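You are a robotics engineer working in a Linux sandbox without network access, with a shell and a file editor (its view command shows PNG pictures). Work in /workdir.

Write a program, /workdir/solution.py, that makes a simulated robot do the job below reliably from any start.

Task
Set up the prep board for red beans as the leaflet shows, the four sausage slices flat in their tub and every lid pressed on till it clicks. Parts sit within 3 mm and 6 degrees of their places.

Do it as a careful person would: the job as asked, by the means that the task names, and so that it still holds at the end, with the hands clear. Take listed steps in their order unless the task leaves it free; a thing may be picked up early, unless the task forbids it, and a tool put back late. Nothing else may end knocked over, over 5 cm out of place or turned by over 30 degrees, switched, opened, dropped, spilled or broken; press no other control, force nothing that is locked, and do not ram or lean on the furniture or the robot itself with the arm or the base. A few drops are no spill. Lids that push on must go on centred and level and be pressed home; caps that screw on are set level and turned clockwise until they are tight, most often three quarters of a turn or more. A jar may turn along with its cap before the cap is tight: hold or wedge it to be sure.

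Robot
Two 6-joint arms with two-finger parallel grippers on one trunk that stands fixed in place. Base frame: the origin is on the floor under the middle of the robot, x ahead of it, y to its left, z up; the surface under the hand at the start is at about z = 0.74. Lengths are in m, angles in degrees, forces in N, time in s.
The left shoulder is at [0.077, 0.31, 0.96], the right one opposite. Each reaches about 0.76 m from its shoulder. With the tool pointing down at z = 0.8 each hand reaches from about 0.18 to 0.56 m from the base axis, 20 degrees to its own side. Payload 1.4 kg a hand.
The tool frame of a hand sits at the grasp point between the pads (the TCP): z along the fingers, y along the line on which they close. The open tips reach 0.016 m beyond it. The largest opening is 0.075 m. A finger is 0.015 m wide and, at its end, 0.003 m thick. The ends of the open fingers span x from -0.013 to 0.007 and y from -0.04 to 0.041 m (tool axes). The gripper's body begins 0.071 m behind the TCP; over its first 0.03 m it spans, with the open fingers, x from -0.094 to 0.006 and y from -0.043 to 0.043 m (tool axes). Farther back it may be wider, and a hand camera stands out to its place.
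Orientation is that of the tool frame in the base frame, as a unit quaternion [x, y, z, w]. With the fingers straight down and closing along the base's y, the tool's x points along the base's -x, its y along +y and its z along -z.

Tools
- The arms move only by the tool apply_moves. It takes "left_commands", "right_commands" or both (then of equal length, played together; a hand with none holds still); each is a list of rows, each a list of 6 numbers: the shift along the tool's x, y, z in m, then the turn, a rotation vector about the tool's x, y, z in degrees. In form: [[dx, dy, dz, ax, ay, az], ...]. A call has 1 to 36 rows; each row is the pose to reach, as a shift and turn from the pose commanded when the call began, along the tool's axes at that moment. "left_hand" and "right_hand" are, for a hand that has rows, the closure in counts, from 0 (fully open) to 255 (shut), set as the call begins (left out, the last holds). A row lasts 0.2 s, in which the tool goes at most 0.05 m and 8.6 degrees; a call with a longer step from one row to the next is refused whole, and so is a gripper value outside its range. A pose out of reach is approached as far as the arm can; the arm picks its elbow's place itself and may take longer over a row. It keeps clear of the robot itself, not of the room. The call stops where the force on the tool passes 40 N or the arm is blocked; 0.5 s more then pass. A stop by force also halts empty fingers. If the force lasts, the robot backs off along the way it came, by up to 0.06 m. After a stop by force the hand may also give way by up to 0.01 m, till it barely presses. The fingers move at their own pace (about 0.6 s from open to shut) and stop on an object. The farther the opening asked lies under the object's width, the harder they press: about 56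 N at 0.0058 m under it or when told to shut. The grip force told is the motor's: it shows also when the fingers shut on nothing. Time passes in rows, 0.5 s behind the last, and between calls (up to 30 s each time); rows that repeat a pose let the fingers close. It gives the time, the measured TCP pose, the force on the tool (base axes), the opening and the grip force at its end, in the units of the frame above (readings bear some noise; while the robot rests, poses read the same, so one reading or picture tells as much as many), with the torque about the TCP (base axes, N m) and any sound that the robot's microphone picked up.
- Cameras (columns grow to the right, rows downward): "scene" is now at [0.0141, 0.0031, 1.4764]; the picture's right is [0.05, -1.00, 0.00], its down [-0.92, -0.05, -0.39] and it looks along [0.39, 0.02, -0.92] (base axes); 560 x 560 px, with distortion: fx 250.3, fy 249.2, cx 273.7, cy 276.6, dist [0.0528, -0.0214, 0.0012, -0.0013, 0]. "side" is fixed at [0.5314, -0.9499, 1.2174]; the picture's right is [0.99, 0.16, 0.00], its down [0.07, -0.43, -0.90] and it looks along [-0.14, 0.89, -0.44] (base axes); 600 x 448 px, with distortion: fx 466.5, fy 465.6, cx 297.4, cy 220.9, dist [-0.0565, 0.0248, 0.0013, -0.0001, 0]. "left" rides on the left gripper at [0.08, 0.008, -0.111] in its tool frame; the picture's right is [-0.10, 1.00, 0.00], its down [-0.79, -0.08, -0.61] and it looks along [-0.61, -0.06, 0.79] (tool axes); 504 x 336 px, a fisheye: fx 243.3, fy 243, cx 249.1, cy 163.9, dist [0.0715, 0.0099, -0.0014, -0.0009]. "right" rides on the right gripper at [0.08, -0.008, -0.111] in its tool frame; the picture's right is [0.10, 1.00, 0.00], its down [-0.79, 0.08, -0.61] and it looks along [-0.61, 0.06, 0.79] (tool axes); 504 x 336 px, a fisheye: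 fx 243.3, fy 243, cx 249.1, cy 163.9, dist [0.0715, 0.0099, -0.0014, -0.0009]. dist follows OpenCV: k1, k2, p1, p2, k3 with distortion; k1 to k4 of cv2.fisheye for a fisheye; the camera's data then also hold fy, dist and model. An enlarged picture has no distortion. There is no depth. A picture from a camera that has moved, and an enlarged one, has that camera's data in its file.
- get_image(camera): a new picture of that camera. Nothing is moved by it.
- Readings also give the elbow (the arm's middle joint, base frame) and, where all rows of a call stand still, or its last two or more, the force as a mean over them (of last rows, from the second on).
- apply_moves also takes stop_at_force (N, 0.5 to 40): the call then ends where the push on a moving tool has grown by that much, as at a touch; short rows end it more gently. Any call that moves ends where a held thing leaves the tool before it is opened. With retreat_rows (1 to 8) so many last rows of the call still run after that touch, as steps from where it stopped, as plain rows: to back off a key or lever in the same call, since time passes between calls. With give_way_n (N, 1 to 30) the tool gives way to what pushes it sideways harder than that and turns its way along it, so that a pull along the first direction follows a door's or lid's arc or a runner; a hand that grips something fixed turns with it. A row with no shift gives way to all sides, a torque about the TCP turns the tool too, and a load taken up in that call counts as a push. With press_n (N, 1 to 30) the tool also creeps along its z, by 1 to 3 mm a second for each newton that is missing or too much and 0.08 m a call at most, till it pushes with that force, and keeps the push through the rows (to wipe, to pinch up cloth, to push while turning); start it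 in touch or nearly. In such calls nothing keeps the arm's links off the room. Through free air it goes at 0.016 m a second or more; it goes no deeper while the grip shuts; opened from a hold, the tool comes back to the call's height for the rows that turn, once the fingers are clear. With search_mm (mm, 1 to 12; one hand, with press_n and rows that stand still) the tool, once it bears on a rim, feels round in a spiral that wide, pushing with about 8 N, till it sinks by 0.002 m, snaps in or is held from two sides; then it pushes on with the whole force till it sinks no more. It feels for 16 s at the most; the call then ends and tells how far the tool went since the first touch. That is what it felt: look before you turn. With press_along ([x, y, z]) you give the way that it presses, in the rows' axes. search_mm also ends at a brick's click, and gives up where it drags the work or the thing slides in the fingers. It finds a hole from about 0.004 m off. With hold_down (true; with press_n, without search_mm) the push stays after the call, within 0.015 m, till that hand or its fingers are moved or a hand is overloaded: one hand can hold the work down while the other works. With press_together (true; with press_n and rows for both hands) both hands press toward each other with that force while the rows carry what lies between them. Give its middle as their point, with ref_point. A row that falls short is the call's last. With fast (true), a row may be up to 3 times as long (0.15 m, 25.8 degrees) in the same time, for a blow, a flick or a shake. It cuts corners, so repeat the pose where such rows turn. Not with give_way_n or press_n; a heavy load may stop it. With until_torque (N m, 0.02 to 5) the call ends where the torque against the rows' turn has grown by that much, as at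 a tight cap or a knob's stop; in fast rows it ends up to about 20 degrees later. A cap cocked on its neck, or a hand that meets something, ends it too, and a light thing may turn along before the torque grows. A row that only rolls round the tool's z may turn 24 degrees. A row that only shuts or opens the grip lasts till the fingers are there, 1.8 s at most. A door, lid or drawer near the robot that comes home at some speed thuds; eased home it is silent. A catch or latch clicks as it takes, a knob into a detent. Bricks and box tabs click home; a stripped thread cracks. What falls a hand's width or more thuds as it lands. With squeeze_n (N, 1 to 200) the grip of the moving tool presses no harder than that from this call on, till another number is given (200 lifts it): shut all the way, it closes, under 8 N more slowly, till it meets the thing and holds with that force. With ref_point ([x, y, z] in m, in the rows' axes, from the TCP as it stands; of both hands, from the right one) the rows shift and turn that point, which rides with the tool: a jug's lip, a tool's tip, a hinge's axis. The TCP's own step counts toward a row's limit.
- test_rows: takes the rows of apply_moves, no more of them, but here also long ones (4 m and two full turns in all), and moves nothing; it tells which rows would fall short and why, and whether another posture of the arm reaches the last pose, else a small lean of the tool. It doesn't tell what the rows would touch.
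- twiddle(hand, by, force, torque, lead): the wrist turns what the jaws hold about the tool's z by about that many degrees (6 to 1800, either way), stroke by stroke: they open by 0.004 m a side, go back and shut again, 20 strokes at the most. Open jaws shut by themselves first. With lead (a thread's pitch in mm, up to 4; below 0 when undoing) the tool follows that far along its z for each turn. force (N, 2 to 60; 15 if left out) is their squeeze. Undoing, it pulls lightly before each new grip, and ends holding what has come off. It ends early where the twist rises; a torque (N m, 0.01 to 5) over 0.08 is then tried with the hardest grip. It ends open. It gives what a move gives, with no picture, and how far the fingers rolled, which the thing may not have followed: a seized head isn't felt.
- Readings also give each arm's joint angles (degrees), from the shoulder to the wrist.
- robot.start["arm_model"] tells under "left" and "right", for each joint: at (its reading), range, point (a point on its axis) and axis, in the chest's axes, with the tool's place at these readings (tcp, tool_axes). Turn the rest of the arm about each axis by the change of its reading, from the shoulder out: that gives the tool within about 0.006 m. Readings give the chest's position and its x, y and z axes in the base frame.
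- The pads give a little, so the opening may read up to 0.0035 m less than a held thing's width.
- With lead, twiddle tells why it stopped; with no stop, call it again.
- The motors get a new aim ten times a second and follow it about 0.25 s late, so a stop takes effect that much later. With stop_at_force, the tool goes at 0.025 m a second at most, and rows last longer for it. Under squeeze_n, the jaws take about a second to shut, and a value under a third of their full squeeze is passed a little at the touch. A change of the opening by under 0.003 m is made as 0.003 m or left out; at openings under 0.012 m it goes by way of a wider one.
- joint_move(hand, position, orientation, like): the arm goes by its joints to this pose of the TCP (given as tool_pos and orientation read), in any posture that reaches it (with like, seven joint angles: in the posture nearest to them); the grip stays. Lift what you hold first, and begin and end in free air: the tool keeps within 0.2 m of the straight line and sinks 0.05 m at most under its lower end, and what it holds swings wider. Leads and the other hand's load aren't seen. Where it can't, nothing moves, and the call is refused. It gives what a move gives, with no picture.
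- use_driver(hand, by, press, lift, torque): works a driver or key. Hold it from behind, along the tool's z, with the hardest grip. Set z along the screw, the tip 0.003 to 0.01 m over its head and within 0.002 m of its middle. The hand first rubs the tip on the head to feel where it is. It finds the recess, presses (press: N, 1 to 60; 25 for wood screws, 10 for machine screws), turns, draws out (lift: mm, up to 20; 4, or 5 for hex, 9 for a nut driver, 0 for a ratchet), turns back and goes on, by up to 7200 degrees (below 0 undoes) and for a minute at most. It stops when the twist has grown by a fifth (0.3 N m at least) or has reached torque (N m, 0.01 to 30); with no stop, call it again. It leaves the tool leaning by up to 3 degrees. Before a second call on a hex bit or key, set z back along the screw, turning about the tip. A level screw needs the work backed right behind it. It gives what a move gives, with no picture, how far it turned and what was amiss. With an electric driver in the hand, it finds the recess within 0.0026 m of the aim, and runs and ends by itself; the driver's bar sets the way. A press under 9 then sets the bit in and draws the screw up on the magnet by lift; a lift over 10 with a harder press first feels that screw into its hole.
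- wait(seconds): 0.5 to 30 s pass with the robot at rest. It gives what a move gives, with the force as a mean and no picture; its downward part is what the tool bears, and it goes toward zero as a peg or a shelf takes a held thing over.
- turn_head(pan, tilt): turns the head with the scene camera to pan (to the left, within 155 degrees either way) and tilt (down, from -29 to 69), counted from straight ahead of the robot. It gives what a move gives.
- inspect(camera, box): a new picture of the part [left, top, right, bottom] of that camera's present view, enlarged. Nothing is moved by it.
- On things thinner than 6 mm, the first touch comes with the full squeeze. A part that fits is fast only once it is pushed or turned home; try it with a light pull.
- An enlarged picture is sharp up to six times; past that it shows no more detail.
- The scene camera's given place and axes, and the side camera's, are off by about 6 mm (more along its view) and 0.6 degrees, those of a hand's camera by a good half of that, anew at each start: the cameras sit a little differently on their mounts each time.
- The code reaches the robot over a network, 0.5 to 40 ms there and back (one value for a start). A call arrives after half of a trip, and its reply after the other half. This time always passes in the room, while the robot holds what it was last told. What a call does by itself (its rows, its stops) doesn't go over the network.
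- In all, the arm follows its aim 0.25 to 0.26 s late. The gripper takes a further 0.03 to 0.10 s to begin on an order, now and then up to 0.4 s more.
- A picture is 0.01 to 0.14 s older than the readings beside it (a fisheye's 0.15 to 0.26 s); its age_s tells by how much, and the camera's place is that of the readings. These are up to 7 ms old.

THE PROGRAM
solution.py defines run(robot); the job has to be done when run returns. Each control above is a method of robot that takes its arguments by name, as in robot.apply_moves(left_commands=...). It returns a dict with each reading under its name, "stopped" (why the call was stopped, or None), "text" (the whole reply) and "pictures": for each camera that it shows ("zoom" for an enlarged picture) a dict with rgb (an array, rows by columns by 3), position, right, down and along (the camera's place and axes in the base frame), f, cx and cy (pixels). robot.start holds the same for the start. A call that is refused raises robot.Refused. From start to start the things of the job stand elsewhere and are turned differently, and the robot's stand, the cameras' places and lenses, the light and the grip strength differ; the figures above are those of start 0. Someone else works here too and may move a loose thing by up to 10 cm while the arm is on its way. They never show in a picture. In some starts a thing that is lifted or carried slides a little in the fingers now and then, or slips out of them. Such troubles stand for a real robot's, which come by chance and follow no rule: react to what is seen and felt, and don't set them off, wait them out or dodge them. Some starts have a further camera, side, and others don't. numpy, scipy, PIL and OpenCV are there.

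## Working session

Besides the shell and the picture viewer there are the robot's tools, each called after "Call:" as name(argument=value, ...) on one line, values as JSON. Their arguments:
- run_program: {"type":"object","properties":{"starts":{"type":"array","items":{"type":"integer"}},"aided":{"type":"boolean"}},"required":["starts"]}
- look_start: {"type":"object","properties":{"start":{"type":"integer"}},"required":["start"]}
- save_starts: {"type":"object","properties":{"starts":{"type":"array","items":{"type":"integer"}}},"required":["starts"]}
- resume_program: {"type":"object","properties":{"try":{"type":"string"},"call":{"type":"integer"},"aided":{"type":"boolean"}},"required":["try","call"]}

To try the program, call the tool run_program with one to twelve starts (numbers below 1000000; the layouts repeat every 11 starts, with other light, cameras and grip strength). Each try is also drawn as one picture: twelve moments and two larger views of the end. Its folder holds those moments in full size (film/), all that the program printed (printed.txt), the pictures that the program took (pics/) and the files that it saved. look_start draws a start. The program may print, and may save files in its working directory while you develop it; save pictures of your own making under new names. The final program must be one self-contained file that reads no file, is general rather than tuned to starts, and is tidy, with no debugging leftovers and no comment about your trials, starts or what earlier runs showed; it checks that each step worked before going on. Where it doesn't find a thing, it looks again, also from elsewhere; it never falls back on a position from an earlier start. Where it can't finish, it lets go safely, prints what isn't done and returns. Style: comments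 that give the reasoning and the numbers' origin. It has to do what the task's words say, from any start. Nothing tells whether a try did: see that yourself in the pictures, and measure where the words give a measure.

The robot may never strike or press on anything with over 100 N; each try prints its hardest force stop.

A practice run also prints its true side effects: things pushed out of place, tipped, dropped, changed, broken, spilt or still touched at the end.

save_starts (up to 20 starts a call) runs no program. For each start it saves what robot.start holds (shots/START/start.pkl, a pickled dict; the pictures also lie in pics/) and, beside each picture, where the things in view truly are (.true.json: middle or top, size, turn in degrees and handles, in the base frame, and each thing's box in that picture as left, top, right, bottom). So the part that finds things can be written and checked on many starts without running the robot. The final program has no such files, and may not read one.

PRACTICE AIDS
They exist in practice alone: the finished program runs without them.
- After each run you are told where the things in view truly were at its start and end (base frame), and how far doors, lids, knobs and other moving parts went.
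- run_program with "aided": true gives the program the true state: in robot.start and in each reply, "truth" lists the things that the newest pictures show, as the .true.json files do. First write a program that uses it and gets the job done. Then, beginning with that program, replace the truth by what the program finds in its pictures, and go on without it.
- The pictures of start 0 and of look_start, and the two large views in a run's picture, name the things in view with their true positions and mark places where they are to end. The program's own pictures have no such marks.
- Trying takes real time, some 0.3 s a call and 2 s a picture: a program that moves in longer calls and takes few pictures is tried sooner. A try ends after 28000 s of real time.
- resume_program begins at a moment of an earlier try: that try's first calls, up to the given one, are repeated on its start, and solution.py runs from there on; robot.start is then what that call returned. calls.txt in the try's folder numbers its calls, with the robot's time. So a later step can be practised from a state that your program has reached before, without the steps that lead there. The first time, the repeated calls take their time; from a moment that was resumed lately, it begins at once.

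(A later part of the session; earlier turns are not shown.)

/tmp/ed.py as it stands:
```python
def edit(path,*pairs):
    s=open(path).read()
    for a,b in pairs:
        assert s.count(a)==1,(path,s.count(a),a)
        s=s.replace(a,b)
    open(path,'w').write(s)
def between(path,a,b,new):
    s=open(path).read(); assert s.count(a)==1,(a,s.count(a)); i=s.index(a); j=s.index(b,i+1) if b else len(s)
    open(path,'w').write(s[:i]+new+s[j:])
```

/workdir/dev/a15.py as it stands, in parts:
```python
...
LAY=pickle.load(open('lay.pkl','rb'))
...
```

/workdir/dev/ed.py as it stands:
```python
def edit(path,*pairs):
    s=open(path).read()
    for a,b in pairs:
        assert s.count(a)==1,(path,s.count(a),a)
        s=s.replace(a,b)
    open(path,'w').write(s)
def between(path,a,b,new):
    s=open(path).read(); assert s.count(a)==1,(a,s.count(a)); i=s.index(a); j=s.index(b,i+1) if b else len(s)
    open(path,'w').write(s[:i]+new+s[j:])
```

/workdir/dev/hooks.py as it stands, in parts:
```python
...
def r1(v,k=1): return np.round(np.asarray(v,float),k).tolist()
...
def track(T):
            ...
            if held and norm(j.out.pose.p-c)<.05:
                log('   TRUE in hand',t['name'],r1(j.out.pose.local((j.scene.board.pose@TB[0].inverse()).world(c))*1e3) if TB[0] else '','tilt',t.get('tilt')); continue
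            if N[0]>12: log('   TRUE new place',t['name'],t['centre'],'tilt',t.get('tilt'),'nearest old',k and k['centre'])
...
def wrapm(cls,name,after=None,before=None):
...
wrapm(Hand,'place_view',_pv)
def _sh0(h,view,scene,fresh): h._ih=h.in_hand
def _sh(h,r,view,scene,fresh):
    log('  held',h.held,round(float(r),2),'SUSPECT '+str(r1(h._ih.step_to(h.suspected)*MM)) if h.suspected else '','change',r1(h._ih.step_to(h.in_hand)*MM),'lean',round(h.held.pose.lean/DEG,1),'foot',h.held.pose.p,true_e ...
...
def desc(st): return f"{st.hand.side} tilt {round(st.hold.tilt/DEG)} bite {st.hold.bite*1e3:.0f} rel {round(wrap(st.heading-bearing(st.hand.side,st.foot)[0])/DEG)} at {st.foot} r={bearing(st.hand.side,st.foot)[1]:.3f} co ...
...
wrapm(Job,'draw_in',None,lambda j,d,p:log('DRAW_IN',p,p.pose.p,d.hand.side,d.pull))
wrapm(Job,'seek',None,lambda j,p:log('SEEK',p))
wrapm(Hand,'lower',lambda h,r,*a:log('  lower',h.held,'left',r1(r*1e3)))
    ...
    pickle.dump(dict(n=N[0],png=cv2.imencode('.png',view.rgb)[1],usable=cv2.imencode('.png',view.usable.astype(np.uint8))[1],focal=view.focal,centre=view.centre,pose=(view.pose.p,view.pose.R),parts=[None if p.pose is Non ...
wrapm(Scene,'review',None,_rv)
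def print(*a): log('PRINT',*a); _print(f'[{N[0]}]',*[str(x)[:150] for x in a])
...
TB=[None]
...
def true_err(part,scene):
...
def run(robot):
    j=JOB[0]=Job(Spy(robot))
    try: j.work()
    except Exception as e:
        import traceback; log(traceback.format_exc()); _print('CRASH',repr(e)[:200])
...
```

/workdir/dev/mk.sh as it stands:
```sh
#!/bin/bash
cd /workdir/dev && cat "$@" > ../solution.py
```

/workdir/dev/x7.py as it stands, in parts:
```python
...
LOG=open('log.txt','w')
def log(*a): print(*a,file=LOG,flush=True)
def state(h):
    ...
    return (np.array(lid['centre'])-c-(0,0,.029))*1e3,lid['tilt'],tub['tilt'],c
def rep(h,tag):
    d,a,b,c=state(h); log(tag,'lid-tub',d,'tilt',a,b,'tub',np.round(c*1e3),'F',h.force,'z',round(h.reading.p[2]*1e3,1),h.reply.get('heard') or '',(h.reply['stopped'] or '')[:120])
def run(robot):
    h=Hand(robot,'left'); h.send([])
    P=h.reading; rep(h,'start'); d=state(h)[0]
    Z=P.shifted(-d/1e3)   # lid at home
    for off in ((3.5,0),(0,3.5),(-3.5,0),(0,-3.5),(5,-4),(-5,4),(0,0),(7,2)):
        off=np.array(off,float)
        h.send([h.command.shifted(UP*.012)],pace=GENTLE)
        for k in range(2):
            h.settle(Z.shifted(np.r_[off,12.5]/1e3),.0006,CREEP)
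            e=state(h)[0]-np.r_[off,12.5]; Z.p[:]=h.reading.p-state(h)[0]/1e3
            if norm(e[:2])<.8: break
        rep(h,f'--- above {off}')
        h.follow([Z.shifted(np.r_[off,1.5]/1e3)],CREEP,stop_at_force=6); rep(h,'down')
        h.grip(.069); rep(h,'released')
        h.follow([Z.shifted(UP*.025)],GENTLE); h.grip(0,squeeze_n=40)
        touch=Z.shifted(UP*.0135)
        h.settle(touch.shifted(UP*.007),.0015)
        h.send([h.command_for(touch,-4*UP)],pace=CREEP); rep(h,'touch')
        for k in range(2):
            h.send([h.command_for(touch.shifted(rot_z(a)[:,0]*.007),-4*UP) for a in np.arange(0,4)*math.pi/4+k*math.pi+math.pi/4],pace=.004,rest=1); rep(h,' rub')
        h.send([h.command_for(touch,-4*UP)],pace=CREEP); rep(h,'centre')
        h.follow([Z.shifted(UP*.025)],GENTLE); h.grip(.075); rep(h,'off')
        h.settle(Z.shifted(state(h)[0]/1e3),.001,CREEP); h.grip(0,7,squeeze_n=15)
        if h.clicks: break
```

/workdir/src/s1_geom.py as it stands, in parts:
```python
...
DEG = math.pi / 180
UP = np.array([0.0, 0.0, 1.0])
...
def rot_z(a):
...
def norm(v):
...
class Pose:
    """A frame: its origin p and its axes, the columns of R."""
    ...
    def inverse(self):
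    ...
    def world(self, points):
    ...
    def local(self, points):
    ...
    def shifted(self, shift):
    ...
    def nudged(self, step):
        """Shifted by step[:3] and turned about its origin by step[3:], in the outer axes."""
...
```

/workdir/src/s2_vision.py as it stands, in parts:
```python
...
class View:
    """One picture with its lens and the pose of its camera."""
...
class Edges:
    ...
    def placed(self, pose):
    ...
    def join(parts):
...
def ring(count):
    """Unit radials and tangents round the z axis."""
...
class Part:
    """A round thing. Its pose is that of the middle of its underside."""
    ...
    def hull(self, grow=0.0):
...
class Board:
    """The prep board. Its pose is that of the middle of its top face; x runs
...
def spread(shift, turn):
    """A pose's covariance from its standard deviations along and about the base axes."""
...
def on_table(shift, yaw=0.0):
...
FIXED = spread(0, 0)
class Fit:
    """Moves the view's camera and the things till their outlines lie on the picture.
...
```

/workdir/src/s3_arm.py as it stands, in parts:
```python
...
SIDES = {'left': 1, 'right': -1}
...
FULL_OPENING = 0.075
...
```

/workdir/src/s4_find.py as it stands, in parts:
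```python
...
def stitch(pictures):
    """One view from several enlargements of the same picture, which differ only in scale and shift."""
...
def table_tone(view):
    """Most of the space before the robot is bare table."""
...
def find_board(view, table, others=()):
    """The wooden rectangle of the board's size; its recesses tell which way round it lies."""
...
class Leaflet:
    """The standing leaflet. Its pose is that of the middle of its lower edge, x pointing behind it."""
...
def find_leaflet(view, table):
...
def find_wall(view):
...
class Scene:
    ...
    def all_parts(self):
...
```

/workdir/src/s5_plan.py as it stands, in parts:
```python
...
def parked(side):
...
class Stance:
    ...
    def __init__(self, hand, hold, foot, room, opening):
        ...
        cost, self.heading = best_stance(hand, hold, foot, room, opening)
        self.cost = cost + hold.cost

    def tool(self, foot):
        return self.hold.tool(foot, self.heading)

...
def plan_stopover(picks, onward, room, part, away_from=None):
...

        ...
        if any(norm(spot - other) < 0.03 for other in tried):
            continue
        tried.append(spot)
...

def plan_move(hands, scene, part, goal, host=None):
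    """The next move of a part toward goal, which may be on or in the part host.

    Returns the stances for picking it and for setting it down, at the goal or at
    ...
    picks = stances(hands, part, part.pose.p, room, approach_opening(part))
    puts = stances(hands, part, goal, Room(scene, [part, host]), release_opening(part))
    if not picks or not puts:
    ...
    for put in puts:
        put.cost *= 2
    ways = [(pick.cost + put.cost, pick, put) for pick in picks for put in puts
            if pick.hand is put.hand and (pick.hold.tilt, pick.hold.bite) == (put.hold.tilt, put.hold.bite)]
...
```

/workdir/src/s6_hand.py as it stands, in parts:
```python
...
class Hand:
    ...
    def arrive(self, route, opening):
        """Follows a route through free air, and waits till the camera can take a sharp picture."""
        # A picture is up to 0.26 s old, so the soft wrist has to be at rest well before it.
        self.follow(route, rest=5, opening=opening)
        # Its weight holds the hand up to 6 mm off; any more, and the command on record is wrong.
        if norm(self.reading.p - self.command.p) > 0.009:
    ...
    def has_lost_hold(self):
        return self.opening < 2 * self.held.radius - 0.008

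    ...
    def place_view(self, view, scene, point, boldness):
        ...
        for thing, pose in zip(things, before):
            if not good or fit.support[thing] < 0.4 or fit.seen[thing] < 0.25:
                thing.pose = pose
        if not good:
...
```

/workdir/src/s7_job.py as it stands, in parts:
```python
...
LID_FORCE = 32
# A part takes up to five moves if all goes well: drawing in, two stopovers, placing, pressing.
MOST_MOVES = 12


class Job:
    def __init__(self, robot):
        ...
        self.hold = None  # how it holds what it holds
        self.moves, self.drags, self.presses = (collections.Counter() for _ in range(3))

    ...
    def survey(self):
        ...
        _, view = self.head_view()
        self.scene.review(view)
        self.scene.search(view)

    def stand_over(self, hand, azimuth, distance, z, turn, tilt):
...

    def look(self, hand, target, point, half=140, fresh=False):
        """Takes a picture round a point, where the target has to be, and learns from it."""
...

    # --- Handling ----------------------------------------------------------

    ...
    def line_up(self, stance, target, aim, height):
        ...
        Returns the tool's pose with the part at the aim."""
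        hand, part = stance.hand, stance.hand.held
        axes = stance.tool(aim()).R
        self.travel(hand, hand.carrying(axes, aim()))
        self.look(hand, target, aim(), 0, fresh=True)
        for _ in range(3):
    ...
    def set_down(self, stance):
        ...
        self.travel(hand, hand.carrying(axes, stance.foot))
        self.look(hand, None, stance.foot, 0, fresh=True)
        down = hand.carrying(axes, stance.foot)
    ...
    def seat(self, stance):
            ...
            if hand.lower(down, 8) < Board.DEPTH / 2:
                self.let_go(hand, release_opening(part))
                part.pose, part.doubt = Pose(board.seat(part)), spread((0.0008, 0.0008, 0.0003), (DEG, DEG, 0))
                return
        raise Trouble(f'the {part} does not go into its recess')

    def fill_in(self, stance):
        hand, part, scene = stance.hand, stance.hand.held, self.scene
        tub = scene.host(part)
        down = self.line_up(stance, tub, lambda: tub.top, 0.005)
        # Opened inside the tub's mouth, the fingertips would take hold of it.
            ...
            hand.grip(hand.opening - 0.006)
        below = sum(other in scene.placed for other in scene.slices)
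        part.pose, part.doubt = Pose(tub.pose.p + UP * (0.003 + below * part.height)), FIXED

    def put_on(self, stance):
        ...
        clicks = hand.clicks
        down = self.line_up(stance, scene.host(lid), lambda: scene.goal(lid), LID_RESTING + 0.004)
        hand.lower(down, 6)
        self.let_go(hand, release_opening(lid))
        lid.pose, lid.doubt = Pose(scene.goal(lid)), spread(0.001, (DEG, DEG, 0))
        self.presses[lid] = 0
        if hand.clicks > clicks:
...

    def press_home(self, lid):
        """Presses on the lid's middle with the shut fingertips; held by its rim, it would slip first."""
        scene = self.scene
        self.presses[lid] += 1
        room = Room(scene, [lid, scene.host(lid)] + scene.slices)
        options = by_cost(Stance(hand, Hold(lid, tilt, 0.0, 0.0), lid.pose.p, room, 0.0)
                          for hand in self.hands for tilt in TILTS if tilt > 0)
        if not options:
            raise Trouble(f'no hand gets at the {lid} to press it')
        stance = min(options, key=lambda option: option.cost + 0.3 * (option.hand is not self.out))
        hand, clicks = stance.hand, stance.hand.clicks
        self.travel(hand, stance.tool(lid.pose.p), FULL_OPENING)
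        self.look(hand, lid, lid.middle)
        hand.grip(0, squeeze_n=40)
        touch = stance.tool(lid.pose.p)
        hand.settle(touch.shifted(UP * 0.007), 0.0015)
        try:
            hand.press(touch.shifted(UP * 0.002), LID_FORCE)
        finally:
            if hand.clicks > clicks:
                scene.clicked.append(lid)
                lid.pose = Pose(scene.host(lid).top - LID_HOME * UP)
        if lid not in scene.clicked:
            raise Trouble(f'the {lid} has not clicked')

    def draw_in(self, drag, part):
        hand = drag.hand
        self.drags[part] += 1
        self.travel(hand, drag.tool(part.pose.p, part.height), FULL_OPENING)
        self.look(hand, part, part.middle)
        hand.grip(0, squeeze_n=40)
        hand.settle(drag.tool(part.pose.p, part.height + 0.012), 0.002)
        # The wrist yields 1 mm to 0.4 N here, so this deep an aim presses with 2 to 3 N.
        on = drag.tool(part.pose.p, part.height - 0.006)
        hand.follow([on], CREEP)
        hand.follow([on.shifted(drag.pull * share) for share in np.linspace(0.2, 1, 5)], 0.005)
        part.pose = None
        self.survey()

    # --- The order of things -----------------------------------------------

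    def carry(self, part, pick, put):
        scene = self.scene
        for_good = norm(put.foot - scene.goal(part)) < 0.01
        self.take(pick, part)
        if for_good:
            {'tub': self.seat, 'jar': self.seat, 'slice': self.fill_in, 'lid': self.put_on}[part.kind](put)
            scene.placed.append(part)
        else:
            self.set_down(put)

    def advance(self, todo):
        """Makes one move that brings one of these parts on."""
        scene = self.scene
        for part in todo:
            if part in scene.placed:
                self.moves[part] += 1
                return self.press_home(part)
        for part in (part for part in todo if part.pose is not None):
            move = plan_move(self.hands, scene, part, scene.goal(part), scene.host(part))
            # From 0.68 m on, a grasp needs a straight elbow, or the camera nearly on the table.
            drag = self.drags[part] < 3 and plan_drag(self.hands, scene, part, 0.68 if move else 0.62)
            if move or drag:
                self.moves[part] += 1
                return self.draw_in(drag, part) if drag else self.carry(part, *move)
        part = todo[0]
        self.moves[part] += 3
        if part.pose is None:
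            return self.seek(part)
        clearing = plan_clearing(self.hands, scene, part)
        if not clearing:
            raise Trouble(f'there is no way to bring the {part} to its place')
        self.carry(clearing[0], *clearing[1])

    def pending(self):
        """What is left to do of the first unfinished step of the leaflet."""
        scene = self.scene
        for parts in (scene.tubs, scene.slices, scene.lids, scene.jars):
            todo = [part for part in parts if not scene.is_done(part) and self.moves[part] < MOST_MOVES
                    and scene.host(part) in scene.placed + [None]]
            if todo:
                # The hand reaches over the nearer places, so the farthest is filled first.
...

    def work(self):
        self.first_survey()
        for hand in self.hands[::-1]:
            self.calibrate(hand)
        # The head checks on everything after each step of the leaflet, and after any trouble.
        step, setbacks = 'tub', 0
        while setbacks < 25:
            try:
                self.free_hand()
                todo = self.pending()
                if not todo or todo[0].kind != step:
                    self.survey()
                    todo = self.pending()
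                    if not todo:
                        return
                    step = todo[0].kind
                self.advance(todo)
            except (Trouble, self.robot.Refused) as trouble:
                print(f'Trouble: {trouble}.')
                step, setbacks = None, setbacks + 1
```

```bash
cd /workdir; cat runs/021_start12/log.txt | sed 's/  */ /g' | cut -c1-120
```

```text
start lid-tub [ 3. -3. 10.] tilt 1 0 tub [609. 250. 778.] F [1.7 0. 0.1] z 826.8 
--- above [3.5 0. ] lid-tub [ 4. 0. 13.] tilt 1 0 tub [609. 250. 778.] F [-1.7 -0.1 -0.4] z 830.5 
down lid-tub [4. 0. 7.] tilt 3 0 tub [609. 249. 778.] F [0.7 0.1 4. ] z 822.8 
released lid-tub [4. 0. 4.] tilt 12 0 tub [609. 250. 778.] F [-2.3 0.1 0.6] z 821.4 
touch lid-tub [4. 1. 4.] tilt 12 0 tub [609. 249. 778.] F [-3.1 0.2 6.7] z 832.5 
 rub lid-tub [4. 0. 4.] tilt 12 0 tub [609. 250. 778.] F [ 1.8 -0.7 5.6] z 832.3 
 rub lid-tub [3. 0. 4.] tilt 10 0 tub [609. 249. 778.] F [-3.1 -0.1 1.5] z 831.6 
centre lid-tub [3. 0. 4.] tilt 10 0 tub [609. 249. 778.] F [ 2.5 -0.2 6.4] z 830.9 
off lid-tub [0. 0. 1.] tilt 0 0 tub [609. 249. 778.] F [-1.5 0. -0.5] z 841.7 
--- above [0. 3.5] lid-tub [ 1. 4. 15.] tilt 0 0 tub [610. 249. 778.] F [-0.7 0.1 -0.2] z 833.0 
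down lid-tub [2. 4. 7.] tilt 2 0 tub [610. 249. 778.] F [2.8 0.8 5. ] z 824.7 stopped in row 6 (left hand): the force on
released lid-tub [2. 4. 4.] tilt 12 0 tub [610. 249. 778.] F [-0.4 -0.1 -0.4] z 824.8 
touch lid-tub [2. 4. 4.] tilt 12 0 tub [610. 249. 778.] F [-2.7 0.5 6.2] z 832.6 
 rub lid-tub [2. 4. 4.] tilt 11 0 tub [610. 249. 778.] F [2.2 0.3 5.2] z 833.1 
 rub lid-tub [0. 0. 1.] tilt 0 0 tub [610. 249. 778.] F [-0.7 -1.2 0.2] z 829.7 
centre lid-tub [0. 0. 1.] tilt 0 0 tub [610. 249. 778.] F [ 3.4 -0.7 2.1] z 829.9 
off lid-tub [-1. 0. 1.] tilt 0 0 tub [610. 249. 778.] F [-0.2 -0.1 -0.1] z 844.0 
--- above [-3.5 0. ] lid-tub [-4. 0. 12.] tilt 0 0 tub [609. 249. 778.] F [ 3.5 -0.2 0. ] z 829.9 
down lid-tub [-3. 2. 7.] tilt 2 3 tub [611. 249. 779.] F [1.3 0.6 3.3] z 823.9 
released lid-tub [0. 0. 1.] tilt 0 0 tub [609. 249. 778.] F [-1.5 -0.3 0.5] z 822.9 
touch lid-tub [0. 0. 1.] tilt 0 0 tub [609. 249. 778.] F [-2.8 0.2 -0.1] z 830.0 
 rub lid-tub [0. 0. 1.] tilt 0 0 tub [608. 249. 778.] F [3.3 0.3 2.3] z 829.9 
 rub lid-tub [0. 0. 1.] tilt 0 0 tub [608. 249. 778.] F [-2.6 -0.2 0.5] z 829.7 
centre lid-tub [0. 1. 1.] tilt 0 0 tub [608. 249. 778.] F [ 4. -0.7 1.8] z 830.0 
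off lid-tub [0. 1. 1.] tilt 0 0 tub [608. 249. 778.] F [-0.9 -0. -0.3] z 843.5 
--- above [ 0. -3.5] lid-tub [ 0. -4. 12.] tilt 0 0 tub [609. 250. 778.] F [ 2.4 -0.1 0. ] z 829.3 
down lid-tub [ 1. -4. 8.] tilt 3 1 tub [610. 250. 778.] F [-1. 0.5 0.8] z 824.1 stopped in row 5 (left hand): the force 
released lid-tub [ 0. -3. 4.] tilt 8 0 tub [610. 250. 778.] F [-2.5 -0.1 0.2] z 825.5 
touch lid-tub [ 1. -3. 4.] tilt 9 0 tub [610. 250. 778.] F [-3.3 0.8 4.9] z 831.8 
 rub lid-tub [0. 0. 1.] tilt 0 0 tub [608. 250. 778.] F [5. 0.3 4.2] z 829.8 
 rub lid-tub [0. 0. 1.] tilt 0 0 tub [610. 249. 778.] F [-3.8 0.1 1.8] z 829.4 
centre lid-tub [0. 0. 1.] tilt 0 0 tub [610. 249. 778.] F [ 2.9 -0.4 4. ] z 829.3 
off lid-tub [0. 0. 1.] tilt 0 0 tub [610. 249. 778.] F [ 2.4 0.2 -0. ] z 840.1 
--- above [ 5. -4.] lid-tub [ 5. -3. 12.] tilt 0 0 tub [608. 248. 778.] F [-0.6 0.1 -0.8] z 829.3 
down lid-tub [ 5. -5. 7.] tilt 3 0 tub [609. 248. 778.] F [0.5 0.1 2.6] z 823.5 
released lid-tub [ 5. -6. 4.] tilt 14 0 tub [609. 248. 778.] F [0.4 0.1 0.7] z 822.8 
touch lid-tub [ 5. -6. 4.] tilt 14 0 tub [609. 248. 778.] F [-3.1 0.3 5.8] z 833.2 
 rub lid-tub [ 5. -6. 4.] tilt 14 0 tub [609. 248. 778.] F [3.1 0.5 6.5] z 833.1 
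 rub lid-tub [ 6. -6. 4.] tilt 14 0 tub [609. 248. 778.] F [-3.7 -0.9 4.9] z 832.2 
centre lid-tub [ 6. -6. 4.] tilt 14 0 tub [609. 248. 778.] F [ 2.4 -0.3 5.8] z 832.5 
off lid-tub [ 5. -6. 4.] tilt 14 0 tub [608. 249. 778.] F [ 2.7 0.1 -0.2] z 841.9 
--- above [-5. 4.] lid-tub [-6. 2. 13.] tilt 8 13 tub [604. 253. 783.] F [-3.1 -0.1 -0.1] z 834.7 
down lid-tub [-3. 3. 6.] tilt 5 10 tub [606. 252. 782.] F [-0.2 -1.1 1.1] z 826.3 
released lid-tub [0. 1. 1.] tilt 0 0 tub [610. 249. 778.] F [-0.3 0. 0.5] z 825.0 
touch lid-tub [0. 1. 1.] tilt 0 0 tub [610. 249. 778.] F [-0.6 -0.2 0.4] z 831.2 
 rub lid-tub [-1. 0. 1.] tilt 0 0 tub [608. 249. 778.] F [4.1 1.1 2. ] z 830.1 
 rub lid-tub [0. 0. 1.] tilt 0 0 tub [608. 249. 778.] F [-2. 0.6 -0.2] z 830.2 
centre lid-tub [-1. 0. 1.] tilt 0 0 tub [608. 249. 778.] F [ 3.9 -0.3 1.6] z 830.0 
off lid-tub [-1. 0. 1.] tilt 0 0 tub [608. 249. 778.] F [ 0.2 0. -0.1] z 842.7 
--- above [0. 0.] lid-tub [-1. 1. 12.] tilt 1 0 tub [608. 248. 778.] F [ 1.7 -0.2 -0.1] z 828.2 
down lid-tub [0. 1. 5.] tilt 1 0 tub [608. 248. 778.] F [-0.1 0.1 0.6] z 820.8 
released lid-tub [0. 1. 1.] tilt 0 0 tub [608. 248. 778.] F [-2.6 -0.1 0.2] z 819.8 
touch lid-tub [0. 1. 1.] tilt 0 0 tub [608. 248. 778.] F [-0.4 -0.1 3.6] z 829.1 
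 rub lid-tub [0. 1. 1.] tilt 0 0 tub [610. 249. 778.] F [ 3. -0.1 2.5] z 829.5 
 rub lid-tub [0. 0. 1.] tilt 0 0 tub [610. 248. 778.] F [-3.4 -1.3 2.1] z 829.2 
centre lid-tub [0. 0. 1.] tilt 0 0 tub [610. 248. 778.] F [ 2.2 -0.3 5.4] z 829.0 
off lid-tub [-1. 0. 1.] tilt 0 0 tub [610. 248. 778.] F [ 2.5 -0. -0.2] z 839.1 
--- above [7. 2.] lid-tub [ 8. 2. 14.] tilt 0 0 tub [608. 248. 778.] F [-2.6 -0.2 -0.6] z 828.9 
down lid-tub [7. 2. 8.] tilt 1 0 tub [608. 248. 778.] F [-2.5 -0.4 -0.4] z 822.9 stopped in row 5 (left hand): the force
released lid-tub [7. 2. 5.] tilt 14 0 tub [608. 248. 778.] F [ 0.3 -0.1 0.2] z 822.7 
touch lid-tub [5. 0. 4.] tilt 12 0 tub [610. 249. 778.] F [-4.6 1. 10.8] z 832.5 
 rub lid-tub [5. 1. 4.] tilt 12 0 tub [610. 248. 778.] F [ 0.5 1. 10. ] z 832.5 
 rub lid-tub [5. 1. 4.] tilt 12 0 tub [610. 248. 778.] F [-5.3 0.8 8.1] z 832.1 
centre lid-tub [5. 1. 4.] tilt 12 0 tub [610. 248. 778.] F [1.4 0.5 9.3] z 832.2 
off lid-tub [0. 0. 1.] tilt 0 0 tub [610. 249. 778.] F [-1. -0. -0.3] z 840.7 
```

```bash
cd /workdir/dev; python3 - <<'EOF'
s=open('x7.py').read()
i=s.index('def rep(h,tag)')
s=s[:i]+'''Z=None
def rep(h,tag):
    d,a,b,c=state(h); i=lambda v:','.join(str(int(round(x))) for x in v)
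    print(f"{tag} L{i(d)} t{a}/{b}"+(f" f{i((h.reading.p-Z.p)[:2]*1e3)} F{round(h.force[2])}" if tag=='' else ''),h.reply.get('heard') or '',end=' |',file=LOG,flush=True)
def run(robot):
    global Z
    h=Hand(robot,'left'); h.send([])
    P=h.reading; d=state(h)[0]
    Z=P.shifted(-d/1e3)   # lid at home
    for off in ((4,0),(0,4),(-4.5,0),(0,-4),(3,3),(5,0),(-3,-4),(-4,3),(0,0),(4,-3),(4,0),(-5,0)):
        off=np.array(off,float)
        h.send([h.command.shifted(UP*.016)],pace=GENTLE)
        for k in range(2):
            h.settle(Z.shifted(np.r_[off,14]/1e3),.0006,CREEP)
            e=state(h)[0]-np.r_[off,14]; Z.p[:]=h.reading.p-state(h)[0]/1e3
            if norm(e[:2])<.8: break
        log('')
        h.follow([Z.shifted(np.r_[off,1.5]/1e3)],CREEP,stop_at_force=6)
        h.grip(.069); rep(h,'REL')
        h.follow([Z.shifted(UP*.025)],GENTLE); h.grip(0,squeeze_n=40)
        touch=Z.shifted(UP*.0135)
        for rep_ in range(3):
            h.settle(touch.shifted(UP*.007),.0015)
            h.send([h.command_for(touch,-2*UP)],pace=CREEP); rep(h,'')
            for k in range(4):
                h.send([h.command_for(touch.shifted(rot_z(a)[:,0]*.012),-2*UP) for a in (np.arange(0,2)+2*k+1+rep_*3)*math.pi/4],pace=.006,rest=1); rep(h,'')
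            h.send([h.command_for(touch,-2*UP)],pace=.005)
            h.follow([Z.shifted(UP*.025)],GENTLE); rep(h,'OFF')
            if state(h)[1]<3: break
        h.grip(.075)
        h.settle(Z.shifted(state(h)[0]/1e3),.001,CREEP); h.grip(0,7,squeeze_n=15)
        if h.clicks or state(h)[1]>3: break
'''
open('x7.py','w').write(s)
EOF
./mk.sh ../src/s[1-6]*.py x7.py
```

```text
(no output)
```

Call:
resume_program(try="018_start12", call=614, aided=true)

```text
start 12: the program crashed; ended at 1209 s after 138 calls; force stops 0; side effects: pb pepper lid is still touched; picture: runs/022_start12/film.png
truly, at the start (base frame, m): prep board middle [0.567, 0.129, 0.751], turned -90.0 degrees; celery tub middle [0.424, 0.383, 0.77], turned 139.0 degrees; pepper tub middle [0.387, 0.503, 0.77], turned 14.0 degrees; onion tub middle [0.686, 0.367, 0.77], turned -16.0 degrees; sausage tub middle [0.373, 0.243, 0.77], turned 48.0 degrees; cajun seasoning jar middle [0.47, 0.537, 0.768], turned 66.0 degrees; black pepper jar middle [0.503, 0.392, 0.768], turned 152.0 degrees; bouillon jar middle [0.5, 0.46, 0.768], turned -15.0 degrees; thyme jar middle [0.688, 0.041, 0.768], turned -123.0 degrees; thick sausage slice middle [0.337, 0.139, 0.746], turned 9.0 degrees; thick sausage slice middle [0.694, 0.161, 0.746], turned 26.0 degrees; thick sausage slice middle [0.356, -0.111, 0.746], turned 59.0 degrees; thick sausage slice middle [0.429, -0.405, 0.746], turned 142.0 degrees; tub lid middle [0.675, -0.1, 0.747], turned 106.0 degrees; tub lid middle [0.684, -0.248, 0.747], turned -145.0 degrees; tub lid middle [0.791, -0.363, 0.747], turned 68.0 degrees
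truly, at the end (base frame, m): prep board middle [0.567, 0.129, 0.751], turned -90.0 degrees; celery tub middle [0.609, 0.25, 0.778], turned 129.0 degrees; pepper tub middle [0.609, 0.168, 0.778], turned -48.0 degrees; onion tub middle [0.61, 0.089, 0.778], turned -84.0 degrees; sausage tub middle [0.61, 0.009, 0.778], turned 16.0 degrees; cajun seasoning jar middle [0.47, 0.537, 0.768], turned 66.0 degrees; black pepper jar middle [0.503, 0.392, 0.768], turned 152.0 degrees; bouillon jar middle [0.5, 0.46, 0.768], turned -15.0 degrees; thyme jar middle [0.688, 0.041, 0.768], turned -123.0 degrees; thick sausage slice middle [0.694, 0.161, 0.746], turned 26.0 degrees; tub lid middle [0.686, 0.313, 0.747], turned 149.0 degrees; tub lid middle [0.609, 0.167, 0.807], turned -97.0 degrees; tub lid middle [0.61, 0.089, 0.807], turned 116.0 degrees; tub lid middle [0.61, 0.009, 0.807], turned -163.0 degrees; leaflet middle [0.838, 0.1, 0.873], turned -90.0 degrees; small foam plate middle [0.527, -0.146, 0.745], turned -90.0 degrees
Traceback (most recent call last):
  File "solution.py", line 1774, in run
    h.settle(Z.shifted(state(h)[0]/1e3),.001,CREEP); h.grip(0,7,squeeze_n=15)
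    ~~~~~~~~^^^^^^^^^^^^^^^^^^^^^^^^^^^^^^^^^^^^^^^
  File "solution.py", line 1602, in settle
    touched = self.follow([pose], pace, **options)
  File "solution.py", line 1583, in follow
    return self.send([self.command_for(pose) for pose in poses], pace=pace, lag=0.022, **options)
           ~~~~~~~~~^^^^^^^^^^^^^^^^^^^^^^^^^^^^^^^^^^^^^^^^^^^^^^^^^^^^^^^^^^^^^^^^^^^^^^^^^^^^^
  File "solution.py", line 1576, in send
    raise Trouble(f'the {self.side} hand falls short')
<run_path>.Trouble: the left hand falls short
```

```bash
cd /workdir; cat runs/022_start12/log.txt
```

```text
REL L4,1,4 t11/0  | L4,1,4 t11/0 f-1,-1 F4  | L1,0,1 t0/0 f1,10 F2  | L0,0,1 t0/0 f-8,4 F2  | L0,0,1 t0/0 f0,-11 F0  | L0,0,1 t0/0 f11,-2 F1  |OFF L0,0,1 t0/0  |
REL L1,5,4 t12/0  | L2,5,4 t12/0 f0,-2 F9  | L1,5,4 t12/0 f4,5 F5  | L0,0,1 t0/0 f-7,-2 F1  | L1,0,1 t0/0 f-1,-12 F1  | L0,1,1 t0/0 f12,-2 F5  |OFF L0,0,1 t0/0  |
REL L0,-1,1 t0/0  | L0,0,1 t0/0 f-1,-1 F7  | L0,1,1 t0/0 f1,5 F5  | L-1,0,1 t0/0 f-3,-1 F5  | L1,-2,1 t3/2 f1,-9 F6  | L2,0,2 t4/4 f6,-3 F6  |OFF L0,0,1 t0/0  |
REL L2,-5,4 t12/0  | L2,-5,4 t12/0 f1,-1 F9  | L2,-4,4 t12/0 f4,3 F8  | L2,-5,4 t12/0 f2,-2 F4  | L2,-4,4 t12/1 f5,-9 F4  | L2,-2,5 t9/1 f12,-2 F3  |OFF L0,0,1 t0/0  |
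REL L4,5,5 t14/0  | L12,10,25 t73/0 f-5,0 F1  | L17,13,28 t73/0 f-7,12 F0  | L8,6,24 t85/0 f-19,2 F0  | L9,8,24 t77/0 f-4,-10 F0  | L16,16,26 t70/4 f7,0 F1  |OFF L1,-81,0 t0/0  |
```

```bash
cd /workdir/dev; python3 - <<'EOF'
from ed import *
p='../src/s7_job.py'
edit(p,
("""        # A picture is up to 0.26 s old, so the soft wrist has to be at rest well before it.
        hand.follow(route[1:], rest=5, opening=opening)
""","""        hand.arrive(route[1:], opening)
"""),
("self.moves, self.drags, self.presses = (collections.Counter() for _ in range(3))","self.moves, self.drags, self.rescues, self.presses = (collections.Counter() for _ in range(4))"),
("""        self.scene.review(view)
        self.scene.search(view)
""","""        for part in self.scene.review(view):
            # Among the others on the board the head may miss it, so a hand looks closer.
            if part not in self.scene.placed or not self.confirm(part):
                self.scene.forget(part)
        self.scene.search(view)
"""),
("self.look(hand, target, aim(), 0, fresh=True)","self.look(hand, target, aim(), 0)"),
("self.look(hand, None, stance.foot, 0, fresh=True)","self.look(hand, None, stance.foot, 0)"),
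("""                part.pose, part.doubt = Pose(board.seat(part)), spread((0.0008, 0.0008, 0.0003), (DEG, DEG, 0))
                return
""","""                return
"""),
("""                self.let_go(hand, release_opening(part))
                return
""","""                return self.let_go(hand, release_opening(part))
"""),
("""        below = sum(other in scene.placed for other in scene.slices)
        part.pose, part.doubt = Pose(tub.pose.p + UP * (0.003 + below * part.height)), FIXED
""",""),
("""        hand, part, scene = stance.hand, stance.hand.held, self.scene
        tub = scene.host(part)
""","""        hand, part = stance.hand, stance.hand.held
        tub = self.scene.host(part)
"""),
("LID_RESTING + 0.004)\n        hand.lower(down, 6)","LID_RESTING + 0.003)\n        hand.lower(down, 6)"),
("""        lid.pose, lid.doubt = Pose(scene.goal(lid)), spread(0.001, (DEG, DEG, 0))
""",""),
)
between(p,"    def look(self, hand, target","    # --- Handling",'''    def look(self, hand, target, point, half=140):
        """Takes a picture round a point, where the target has to be unless it is hidden, and learns from it."""
        for boldness in (5, 10, 10):
            view = hand.picture(point, half) if half else hand.picture()
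            fit = hand.place_view(view, self.scene, point, boldness)
            there = target is None or fit and (fit.support[target] > 0.3 or fit.seen[target] < 0.12)
            if hand.held:
                hand.see_held(view, self.scene)
            if there and not hand.suspected:
                break
            # From a little higher there are other things in front and behind.
            hand.follow([hand.pose.shifted(UP * 0.02)], rest=5)
        hand.suspected = None
        if not there:
            raise Trouble(f'the {target} is not where it was')
        return view

    def examine(self, part):
        """Brings an empty hand over a part that is in its place, and fits the part to its view.

        Returns the stance, with the fingertips on the part, and the share of its outline that agrees."""
        scene = self.scene
        room = Room(scene, [part, scene.host(part)] + scene.slices)
        options = by_cost(Stance(hand, Hold(part, tilt, 0.0, 0.0), part.pose.p, room, 0.0)
                          for hand in self.hands for tilt in TILTS if tilt > 0)
        if not options:
            raise Trouble(f'no hand gets at the {part}')
        stance = min(options, key=lambda option: option.cost + 0.3 * (option.hand is not self.out))
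        self.travel(stance.hand, stance.tool(part.pose.p).shifted(UP * 0.035), FULL_OPENING)
        view = self.look(stance.hand, scene.board, part.top)
        poses, doubt = [part.pose], part.doubt
        if part.kind == 'lid' and part not in scene.clicked:
            # Set on over 3 mm off, a lid rides on the rim with one side, and leans 12 degrees to the other.
            poses += [part.pose.nudged(np.r_[0.004 * low + 0.002 * UP, 12 * DEG * axis]) for low, axis in zip(*ring(8))]
            doubt = spread(0.0012, (1.5 * DEG, 1.5 * DEG, 0))
        fits = []
        for part.pose in poses:
            fits.append((Fit(view, {part: doubt}, scene.things, FIXED, 0).support[part], part.pose))
        support, part.pose = max(fits, key=lambda pair: pair[0] - 0.3 * pair[1].lean)
        return stance, support

    def confirm(self, part):
        return self.examine(part)[1] > 0.35

''')
between(p,"    def press_home(self, lid):","    # --- The order of things",'''    def press_home(self, lid):
        """Presses on the lid's middle with the shut fingertips; held by its rim, it would slip first."""
        scene = self.scene
        self.presses[lid] += 1
        stance, support = self.examine(lid)
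        if support < 0.35 and self.presses[lid] == 1:
            raise Trouble(f'the {lid} is not to be seen on its tub')
        if self.presses[lid] > 4:
            # It is taken off and put on anew.
            scene.placed.remove(lid)
            lid.doubt = spread(0.002, (2 * DEG, 2 * DEG, 0))
            return
        hand, clicks = stance.hand, stance.hand.clicks
        touch = stance.tool(scene.goal(lid))
        hand.grip(0, squeeze_n=40)
        hand.settle(touch.shifted(UP * 0.009), 0.0015)
        try:
            if lid.pose.lean > 5 * DEG or self.presses[lid] > 1:
                # Rubbed round in a circle, a lid that rides on the rim drops over it.
                round_trip = [touch.shifted(0.012 * radial) for radial in np.roll(ring(8)[0], 3 * self.presses[lid], 0)]
                hand.stroke([touch] + round_trip + [round_trip[0], touch], 2.5)
            if lid.pose.lean > 5 * DEG and self.presses[lid] < 3:
                return  # It is looked at again before it is pressed.
            hand.press(touch, LID_FORCE)
        finally:
            if hand.clicks > clicks:
                scene.clicked.append(lid)
            scene.anchor()
        if lid not in scene.clicked:
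            raise Trouble(f'the {lid} has not clicked')

    def draw_in(self, drag, part):
        hand = drag.hand
        self.drags[part] += 1
        self.travel(hand, drag.tool(part.pose.p, part.height), FULL_OPENING)
        self.look(hand, part, part.middle)
        hand.grip(0, squeeze_n=40)
        on = drag.tool(part.pose.p, part.height)
        hand.settle(on.shifted(UP * 0.012), 0.002)
        hand.stroke([on.shifted(drag.pull * share) for share in np.linspace(0, 1, 6)],
                    DRAG_FORCE[part.kind] + 0.4 * self.drags[part])
        part.pose = None
        self.survey()

''')
between(p,"    def carry(self, part, pick, put):","    def pending(self):",'''    def carry(self, part, pick, put):
        scene = self.scene
        self.take(pick, part)
        if not put.for_good:
            return self.set_down(put)
        {'tub': self.seat, 'jar': self.seat, 'slice': self.fill_in, 'lid': self.put_on}[part.kind](put)
        scene.placed.append(part)
        scene.anchor()
        # Only four slices that all lie flat bring the last one to just under the tub's rim.
        if part.kind == 'slice' and all(map(scene.is_done, scene.slices)) and not self.confirm(part):
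            scene.forget(part)
            raise Trouble('the last slice does not lie flat on the other three')

    def advance(self, todo):
        """Makes one move that brings one of these parts on."""
        scene, hands = self.scene, self.hands
        for part in todo:
            if part in scene.placed:
                self.moves[part] += 1
                return self.press_home(part)
        for part in scene.loose:
            # From 0.68 m on, a grasp needs a straight elbow, or the camera nearly on the
            # table. Such parts are drawn in first, while little stands in the arm's way.
            drag = self.drags[part] < MOST_DRAGS and plan_drag(hands, scene, part, 0.68)
            if drag:
                return self.draw_in(drag, part)
        for part in (part for part in todo if part.pose is not None):
            move = plan_move(hands, scene, part)
            rescue = move and move[1].for_good and self.rescues[part] < 3 and plan_rescue(hands, scene, part)
            if rescue:
                self.rescues[part] += 1
                return self.carry(rescue[0], *rescue[1])
            drag = not move and self.drags[part] < MOST_DRAGS and plan_drag(hands, scene, part, 0.6)
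            if move or drag:
                self.moves[part] += 1
                return self.draw_in(drag, part) if drag else self.carry(part, *move)
        part = todo[0]
        self.moves[part] += 3
        if part.pose is None:
            return self.seek(part)
        clearing = plan_clearing(hands, scene, part)
        if not clearing:
            raise Trouble(f'there is no way to bring the {part} to its place')
        self.carry(clearing[0], *clearing[1])

''')
edit(p,("""# A part takes up to five moves if all goes well: drawing in, two stopovers, placing, pressing.
MOST_MOVES = 12
""","""# Enough for the fingertips to carry a part along on the table, and short of denting a slice.
DRAG_FORCE = {'lid': 5, 'slice': 3.3}
# If all goes well, a part takes up to four moves: two stopovers, placing and pressing.
MOST_MOVES, MOST_DRAGS, MOST_SETBACKS = 15, 4, 30
"""))
between(p,"    def work(self):",None,'''    def work(self):
        """Does the job, as far as it can be done."""
        self.first_survey()
        # The head checks on everything after each step of the leaflet, and after any trouble.
        step, setbacks, fresh = 'tub', 0, list(self.hands)
        while setbacks < MOST_SETBACKS:
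            try:
                if fresh:
                    self.calibrate(fresh.pop())
                    continue
                self.free_hand()
                todo = self.pending()
                if not todo or todo[0].kind != step:
                    self.survey()
                    todo = self.pending()
                    if not todo:
                        return
                    step = todo[0].kind
                self.advance(todo)
            except (Trouble, self.robot.Refused) as trouble:
                print(f'Trouble: {trouble}.')
                step, setbacks = None, setbacks + 1

    def withdraw(self):
        """Leaves the hands empty and clear of everything."""
        for _ in range(3):
            try:
                self.free_hand()
                return self.park()
            except (Trouble, self.robot.Refused) as trouble:
                print(f'Trouble: {trouble}.')

    def report(self):
        scene = self.scene
        for part in scene.tubs + scene.slices + scene.lids + scene.jars:
            if not scene.is_done(part):
                lack = 'has not clicked' if part in scene.placed else 'is not in its place'
                print(f'Not done: the {part} {lack}.')


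def run(robot):
    job = Job(robot)
    try:
        job.work()
    except (Trouble, robot.Refused, np.linalg.LinAlgError) as trouble:
        print(f'Giving up: {trouble}.')
    job.withdraw()
    job.report()
''')
edit('../src/s5_plan.py',
("""        self.cost = cost + hold.cost

""","""        self.cost = cost + hold.cost
        self.for_good = False

"""),
('''def plan_move(hands, scene, part, goal, host=None):
    """The next move of a part toward goal, which may be on or in the part host.
''','''def plan_move(hands, scene, part):
    """The next move of a part toward its goal.
'''),
("puts = stances(hands, part, goal, Room(scene, [part, host]), release_opening(part))","puts = stances(hands, part, scene.goal(part), Room(scene, [part, scene.host(part)]), release_opening(part))"),
("        put.cost *= 2\n","        put.cost, put.for_good = 2 * put.cost, True\n"))
edit('../src/s6_hand.py',("return self.opening < 2 * self.held.radius - 0.008","return abs(self.opening - 2 * self.held.radius) > 0.008"))
edit('hooks.py',("def _sh0(h,view,scene,fresh)","def _sh0(h,view,scene)"),("def _sh(h,r,view,scene,fresh)","def _sh(h,r,view,scene)"),
("""    try: j.work()
""","""    try: j.work(); j.withdraw(); j.report()
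"""),
("wrapm(Job,'seek',None","wrapm(Job,'examine',lambda j,r,p:log('  examined',p,desc(r[0]),'support',round(float(r[1]),2),'lean',round(p.pose.lean/DEG),true_err(p,j.scene)))\nwrapm(Hand,'stroke',None,lambda h,p,f:log('  STROKE',f))\nwrapm(Job,'seek',None"),
("""                log('   TRUE in hand',t['name'],r1(j.out.pose.local((j.scene.board.pose@TB[0].inverse()).world(c))*1e3) if TB[0] else '','tilt',t.get('tilt')); continue""","                continue"),
("wrapm(Scene,'review',None,_rv)","wrapm(Scene,'review',lambda sc,r,v:r and log('  REVIEW doubts',[str(p) for p in r]),_rv)"))
EOF
cat > k1.py <<'EOF'
# kinematic dry run of the whole job's planning
from a15 import *
import random
class R:
    class Refused(Exception): pass
class KH(H):
    held=None; load=np.zeros((0,3))
class KJ(Job):
    def __init__(s,sc,rng):
        s.robot=R; s.scene=sc; s.hands=[KH(d) for d in SIDES]; s.out=None; s.L=[]; s.n=0; s.worst=[]
        for h in s.hands:
            h.calibration.state[:6]=rng.normal(0,1.7*DEG,6); h.pose=parked(h.side)
        s.moves,s.drags,s.rescues,s.presses=(collections.Counter() for _ in range(4))
    def travel(s,h,goal,opening=None):
        if s.out not in (None,h): s.park()
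        s.out=h
        if not plan_route(h,goal,Room(s.scene,[h.held])): raise Trouble(f'no route {h.side} {goal.p}')
        h.pose=goal
    def first_survey(s): pass
    def calibrate(s,h): pass
    def survey(s): s.park()
    def free_hand(s):
        if s.out and s.out.held: s.out.held=None; s.out.load=np.zeros((0,3))
    def confirm(s,p): return True
    def note(s,tag,st,part):
        c=st.cost/(2 if st.for_good else 1)
        if c>2.9: s.L.append(f'{tag} {part} c{c:.1f} t{round(st.hold.tilt/DEG)}')
    def take(s,st,part):
        h=st.hand; s.travel(h,st.tool(part.pose.p)); s.n+=1; s.note('take',st,part)
        h.held=part; h.load=Part(part.kind,part.colour,h.pose.inverse()@part.pose).hull()
    def set_down(s,st):
        h=st.hand; p=h.held; s.travel(h,st.tool(st.foot)); s.note('put',st,p); p.pose=Pose(st.foot); h.held=None; h.load=np.zeros((0,3))
    seat=fill_in=put_on=set_down
    def press_home(s,lid):
        room=Room(s.scene,[lid,s.scene.host(lid)]+s.scene.slices)
        if not by_cost(Stance(h,Hold(lid,t,0,0),lid.pose.p,room,0) for h in s.hands for t in TILTS if t>0): raise Trouble('press')
        s.scene.clicked.append(lid)
    def draw_in(s,d,p):
        s.drags[p]+=1; s.travel(d.hand,d.tool(p.pose.p,p.height)); p.pose=p.pose.shifted(d.pull*.85); s.L.append(f'drag {p}')
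import lib
def dry(sc,seed):
    j=KJ(sc,np.random.default_rng(seed)); T=[]
    lib.print=lambda m:T.append(m[9:70])
    t0=time.time(); j.work(); del lib.print
    return f"n{j.n} resc{sum(j.rescues.values())} {time.time()-t0:.0f}s {j.L} {collections.Counter(T) or ''} LEFT {[str(p) for p in sc.all_parts[1:] if not sc.is_done(p)]}"
if __name__=='__main__':
    for seed in map(int,sys.argv[1:]):
        for s,L in enumerate(LAY): print(s,seed,dry(scene(L),seed*100+s),flush=True)
EOF
export OMP_NUM_THREADS=1 OPENBLAS_NUM_THREADS=1; (python3 k1.py 1 > /tmp/k1.txt 2>&1 & python3 k1.py 2 > /tmp/k2.txt 2>&1; wait); cat /tmp/k1.txt /tmp/k2.txt | cut -c1-400
```

```text
Still running in the background as job /tmp/bash_jobs.1000/8e3d3df0ef4b (pid 4772).
```

```bash
sleep 5; cat /tmp/k1.txt /tmp/k2.txt | cut -c1-420; ps aux | grep k1.py | head -3
```

```text
0 1 n18 resc0 90s []  LEFT []
1 1 n19 resc1 70s ['drag white lid']  LEFT []
2 1 n16 resc0 61s ['drag green lid']  LEFT []
3 1 n16 resc0 62s ['drag green lid']  LEFT []
4 1 n16 resc0 76s ['drag white lid']  LEFT []
5 1 n20 resc0 69s []  LEFT []
6 1 n16 resc0 92s []  LEFT []
0 2 n18 resc0 90s []  LEFT []
1 2 n19 resc1 69s ['drag white lid']  LEFT []
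2 2 n16 resc0 60s ['drag green lid']  LEFT []
3 2 n17 resc0 63s ['drag green lid']  LEFT []
4 2 n16 resc0 77s ['drag white lid']  LEFT []
5 2 n20 resc0 70s []  LEFT []
6 2 n16 resc0 93s []  LEFT []
agent     4798  0.0  0.0   4320  2652 ?        S    01:17   0:00 grep k1.py
```

```bash
cd /workdir/dev; cat > t1.py <<'EOF'
# head search regression on the 11 layouts
from lib import *
for s in range(11):
    o=pickle.load(open(f'../runs/006_start{s}/out.pkl','rb'))
    v=stitch(o['zoom']); tab=table_tone(v); sc=Scene(); sc.board=find_board(v,tab); sc.leaflet=find_leaflet(v,tab); sc.wall=find_wall(View(o['full'])); sc.search(v)
    L=pickle.load(open('lay.pkl','rb'))[s]
    bad=[(str(p),None if p.pose is None else p.pose.p) for p,x in zip(sc.all_parts,L['parts']) if p.pose is None or min(norm(p.pose.p-y) for q,y in zip(sc.all_parts,L['parts']) if (q.kind,q.colour)==(p.kind,p.colour))>.004]
    print(s,bad,[str(p) for p in sc.review(v)],flush=True)
EOF
cat > t2.py <<'EOF'
# review on saved head views
from lib import *
def hload(f):
    st=pickle.load(open(f,'rb'))
    sc=Scene(); sc.board=Board(Pose(*st['board'][:2])); sc.wall=st['wall']; sc.leaflet=st['leaflet'] and Leaflet(Pose(*st['leaflet']))
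    for p,x in zip(sc.all_parts,st['parts']):
        if x: p.pose,p.doubt=Pose(*x[:2]),x[2]
    sc.placed=[sc.all_parts[i] for i in st['placed']]
    R=st['pose'][1]; v=View(dict(rgb=cv2.imdecode(st['png'],1),f=st['focal'][0],cx=st['centre'][0],cy=st['centre'][1],right=R[:,0],down=R[:,1],along=R[:,2],position=st['pose'][0]))
    v.usable=cv2.imdecode(st['usable'],0).astype(np.float32)
    return sc,v,st
if __name__=='__main__':
  for f in sorted(glob.glob(sys.argv[1]+'/head*.pkl')):
    sc,v,st=hload(f); out=[]
    for p in sc.review(v):
        b=p.pose; ft=Fit(v,{p:on_table(.006)},sc.things,reach=.8*DEG); out.append(f"{p}{'*'*(p in sc.placed)} {(p.pose.p-b.p)[:2]*1e3//1} s{ft.support[p]:.2f} v{ft.seen[p]:.2f}"); p.pose=b
    print(f[-24:],len(sc.placed),out)
EOF
sleep 240; cat /tmp/k1.txt /tmp/k2.txt | grep -v "^[0-6] " | cut -c1-420; python3 t1.py; python3 t2.py "../runs/018_start*"
```

```text
7 1 n16 resc0 83s []  LEFT []
8 1 n16 resc0 48s []  LEFT []
9 1 n18 resc0 48s ['drag red lid', 'drag sausage slice']  LEFT []
10 1 n18 resc0 63s []  LEFT []
7 2 n16 resc0 84s []  LEFT []
8 2 n17 resc0 49s []  LEFT []
9 2 n18 resc0 48s ['drag red lid', 'drag sausage slice']  LEFT []
10 2 n18 resc0 65s []  LEFT []
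0 [] []
1 [] []
2 [] []
3 [] []
4 [] []
5 [] []
6 [] []
7 [] []
8 [] []
9 [] []
10 [] []
018_start12/head0122.pkl 4 []
018_start12/head0186.pkl 6 []
018_start12/head0205.pkl 6 []
018_start12/head0221.pkl 6 []
018_start12/head0236.pkl 6 []
018_start12/head0251.pkl 6 []
018_start12/head0266.pkl 6 []
018_start12/head0282.pkl 6 []
018_start12/head0297.pkl 6 []
018_start12/head0314.pkl 6 []
018_start12/head0329.pkl 6 []
018_start12/head0344.pkl 6 []
018_start12/head0359.pkl 6 []
018_start12/head0387.pkl 7 []
018_start12/head0428.pkl 8 []
018_start12/head0440.pkl 8 []
018_start12/head0474.pkl 9 []
018_start12/head0486.pkl 9 []
018_start12/head0498.pkl 9 []
018_start12/head0510.pkl 9 []
018_start12/head0629.pkl 11 []
018_start12/head0641.pkl 11 []
018_start12/head0664.pkl 11 []
018_start12/head0688.pkl 11 []
018_start12/head0711.pkl 11 []
018_start12/head0732.pkl 11 []
018_start12/head0752.pkl 11 []
018_start12/head0772.pkl 11 []
018_start20/head0131.pkl 4 ['yellow jar [ -2. -11.] s0.95 v1.00', 'white lid [  1. -12.] s0.82 v1.00']
018_start20/head0161.pkl 5 []
018_start20/head0173.pkl 5 []
018_start20/head0185.pkl 5 []
018_start20/head0245.pkl 8 []
018_start20/head0345.pkl 11 []
018_start20/head0389.pkl 12 ['yellow jar [6. 8.] s0.93 v1.00']
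018_start20/head0412.pkl 12 []
018_start20/head0435.pkl 12 []
018_start20/head0459.pkl 12 []
018_start20/head0479.pkl 12 []
018_start20/head0500.pkl 12 []
018_start20/head0520.pkl 12 []
018_start20/head0540.pkl 12 []
018_start20/head0560.pkl 12 []
018_start20/head0579.pkl 12 []
018_start20/head0674.pkl 15 []
018_start20/head0696.pkl 16 []
```

```bash
cd /workdir/dev; python3 - <<'EOF'
from ed import *
edit('../src/s6_hand.py',
("""            if not good or fit.support[thing] < 0.4 or fit.seen[thing] < 0.25:
""","""            # From over 0.3 m off, the head has seen it better.
            if not good or fit.support[thing] < 0.4 or fit.seen[thing] < 0.2 or norm(pose.p - view.pose.p) > 0.3:
"""))
EOF
./mk.sh ../src/s*.py hooks.py; cat > sm.py <<'EOF'
# short summary of runs
import sys,re,glob
for d in sys.argv[1:]:
  for d in sorted(glob.glob(f'/workdir/runs/{d}*')):
    L=open(d+'/log.txt').read().split('\n'); print('==',d.split('/')[-1],L[-2][:200])
    o=[]
    for l in L:
        n=l.split(' ')[0]
        if re.search('PRINT|FORGET|SEEK|SUSPECT|REVIEW|Traceback|Error|HEARD',l): o.append(l[:130])
        elif 'STROKE' in l or 'DRAW_IN' in l: o.append(n+l.split()[1][:4])
        elif 'examined' in l: o.append(n+'ex '+l.split()[2][:3]+' '+re.search(r'support (\S+ lean \d+)',l).group(1).replace(' lean ','/')+' '+(re.search(r'tilt (\d+)$',l) or [0,'?'])[1])
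        elif 'lower' in l and 'lid' in l: o.append(n+'low '+l.split()[-1])
    print('; '.join(o))
EOF
```

```text
(no output)
```

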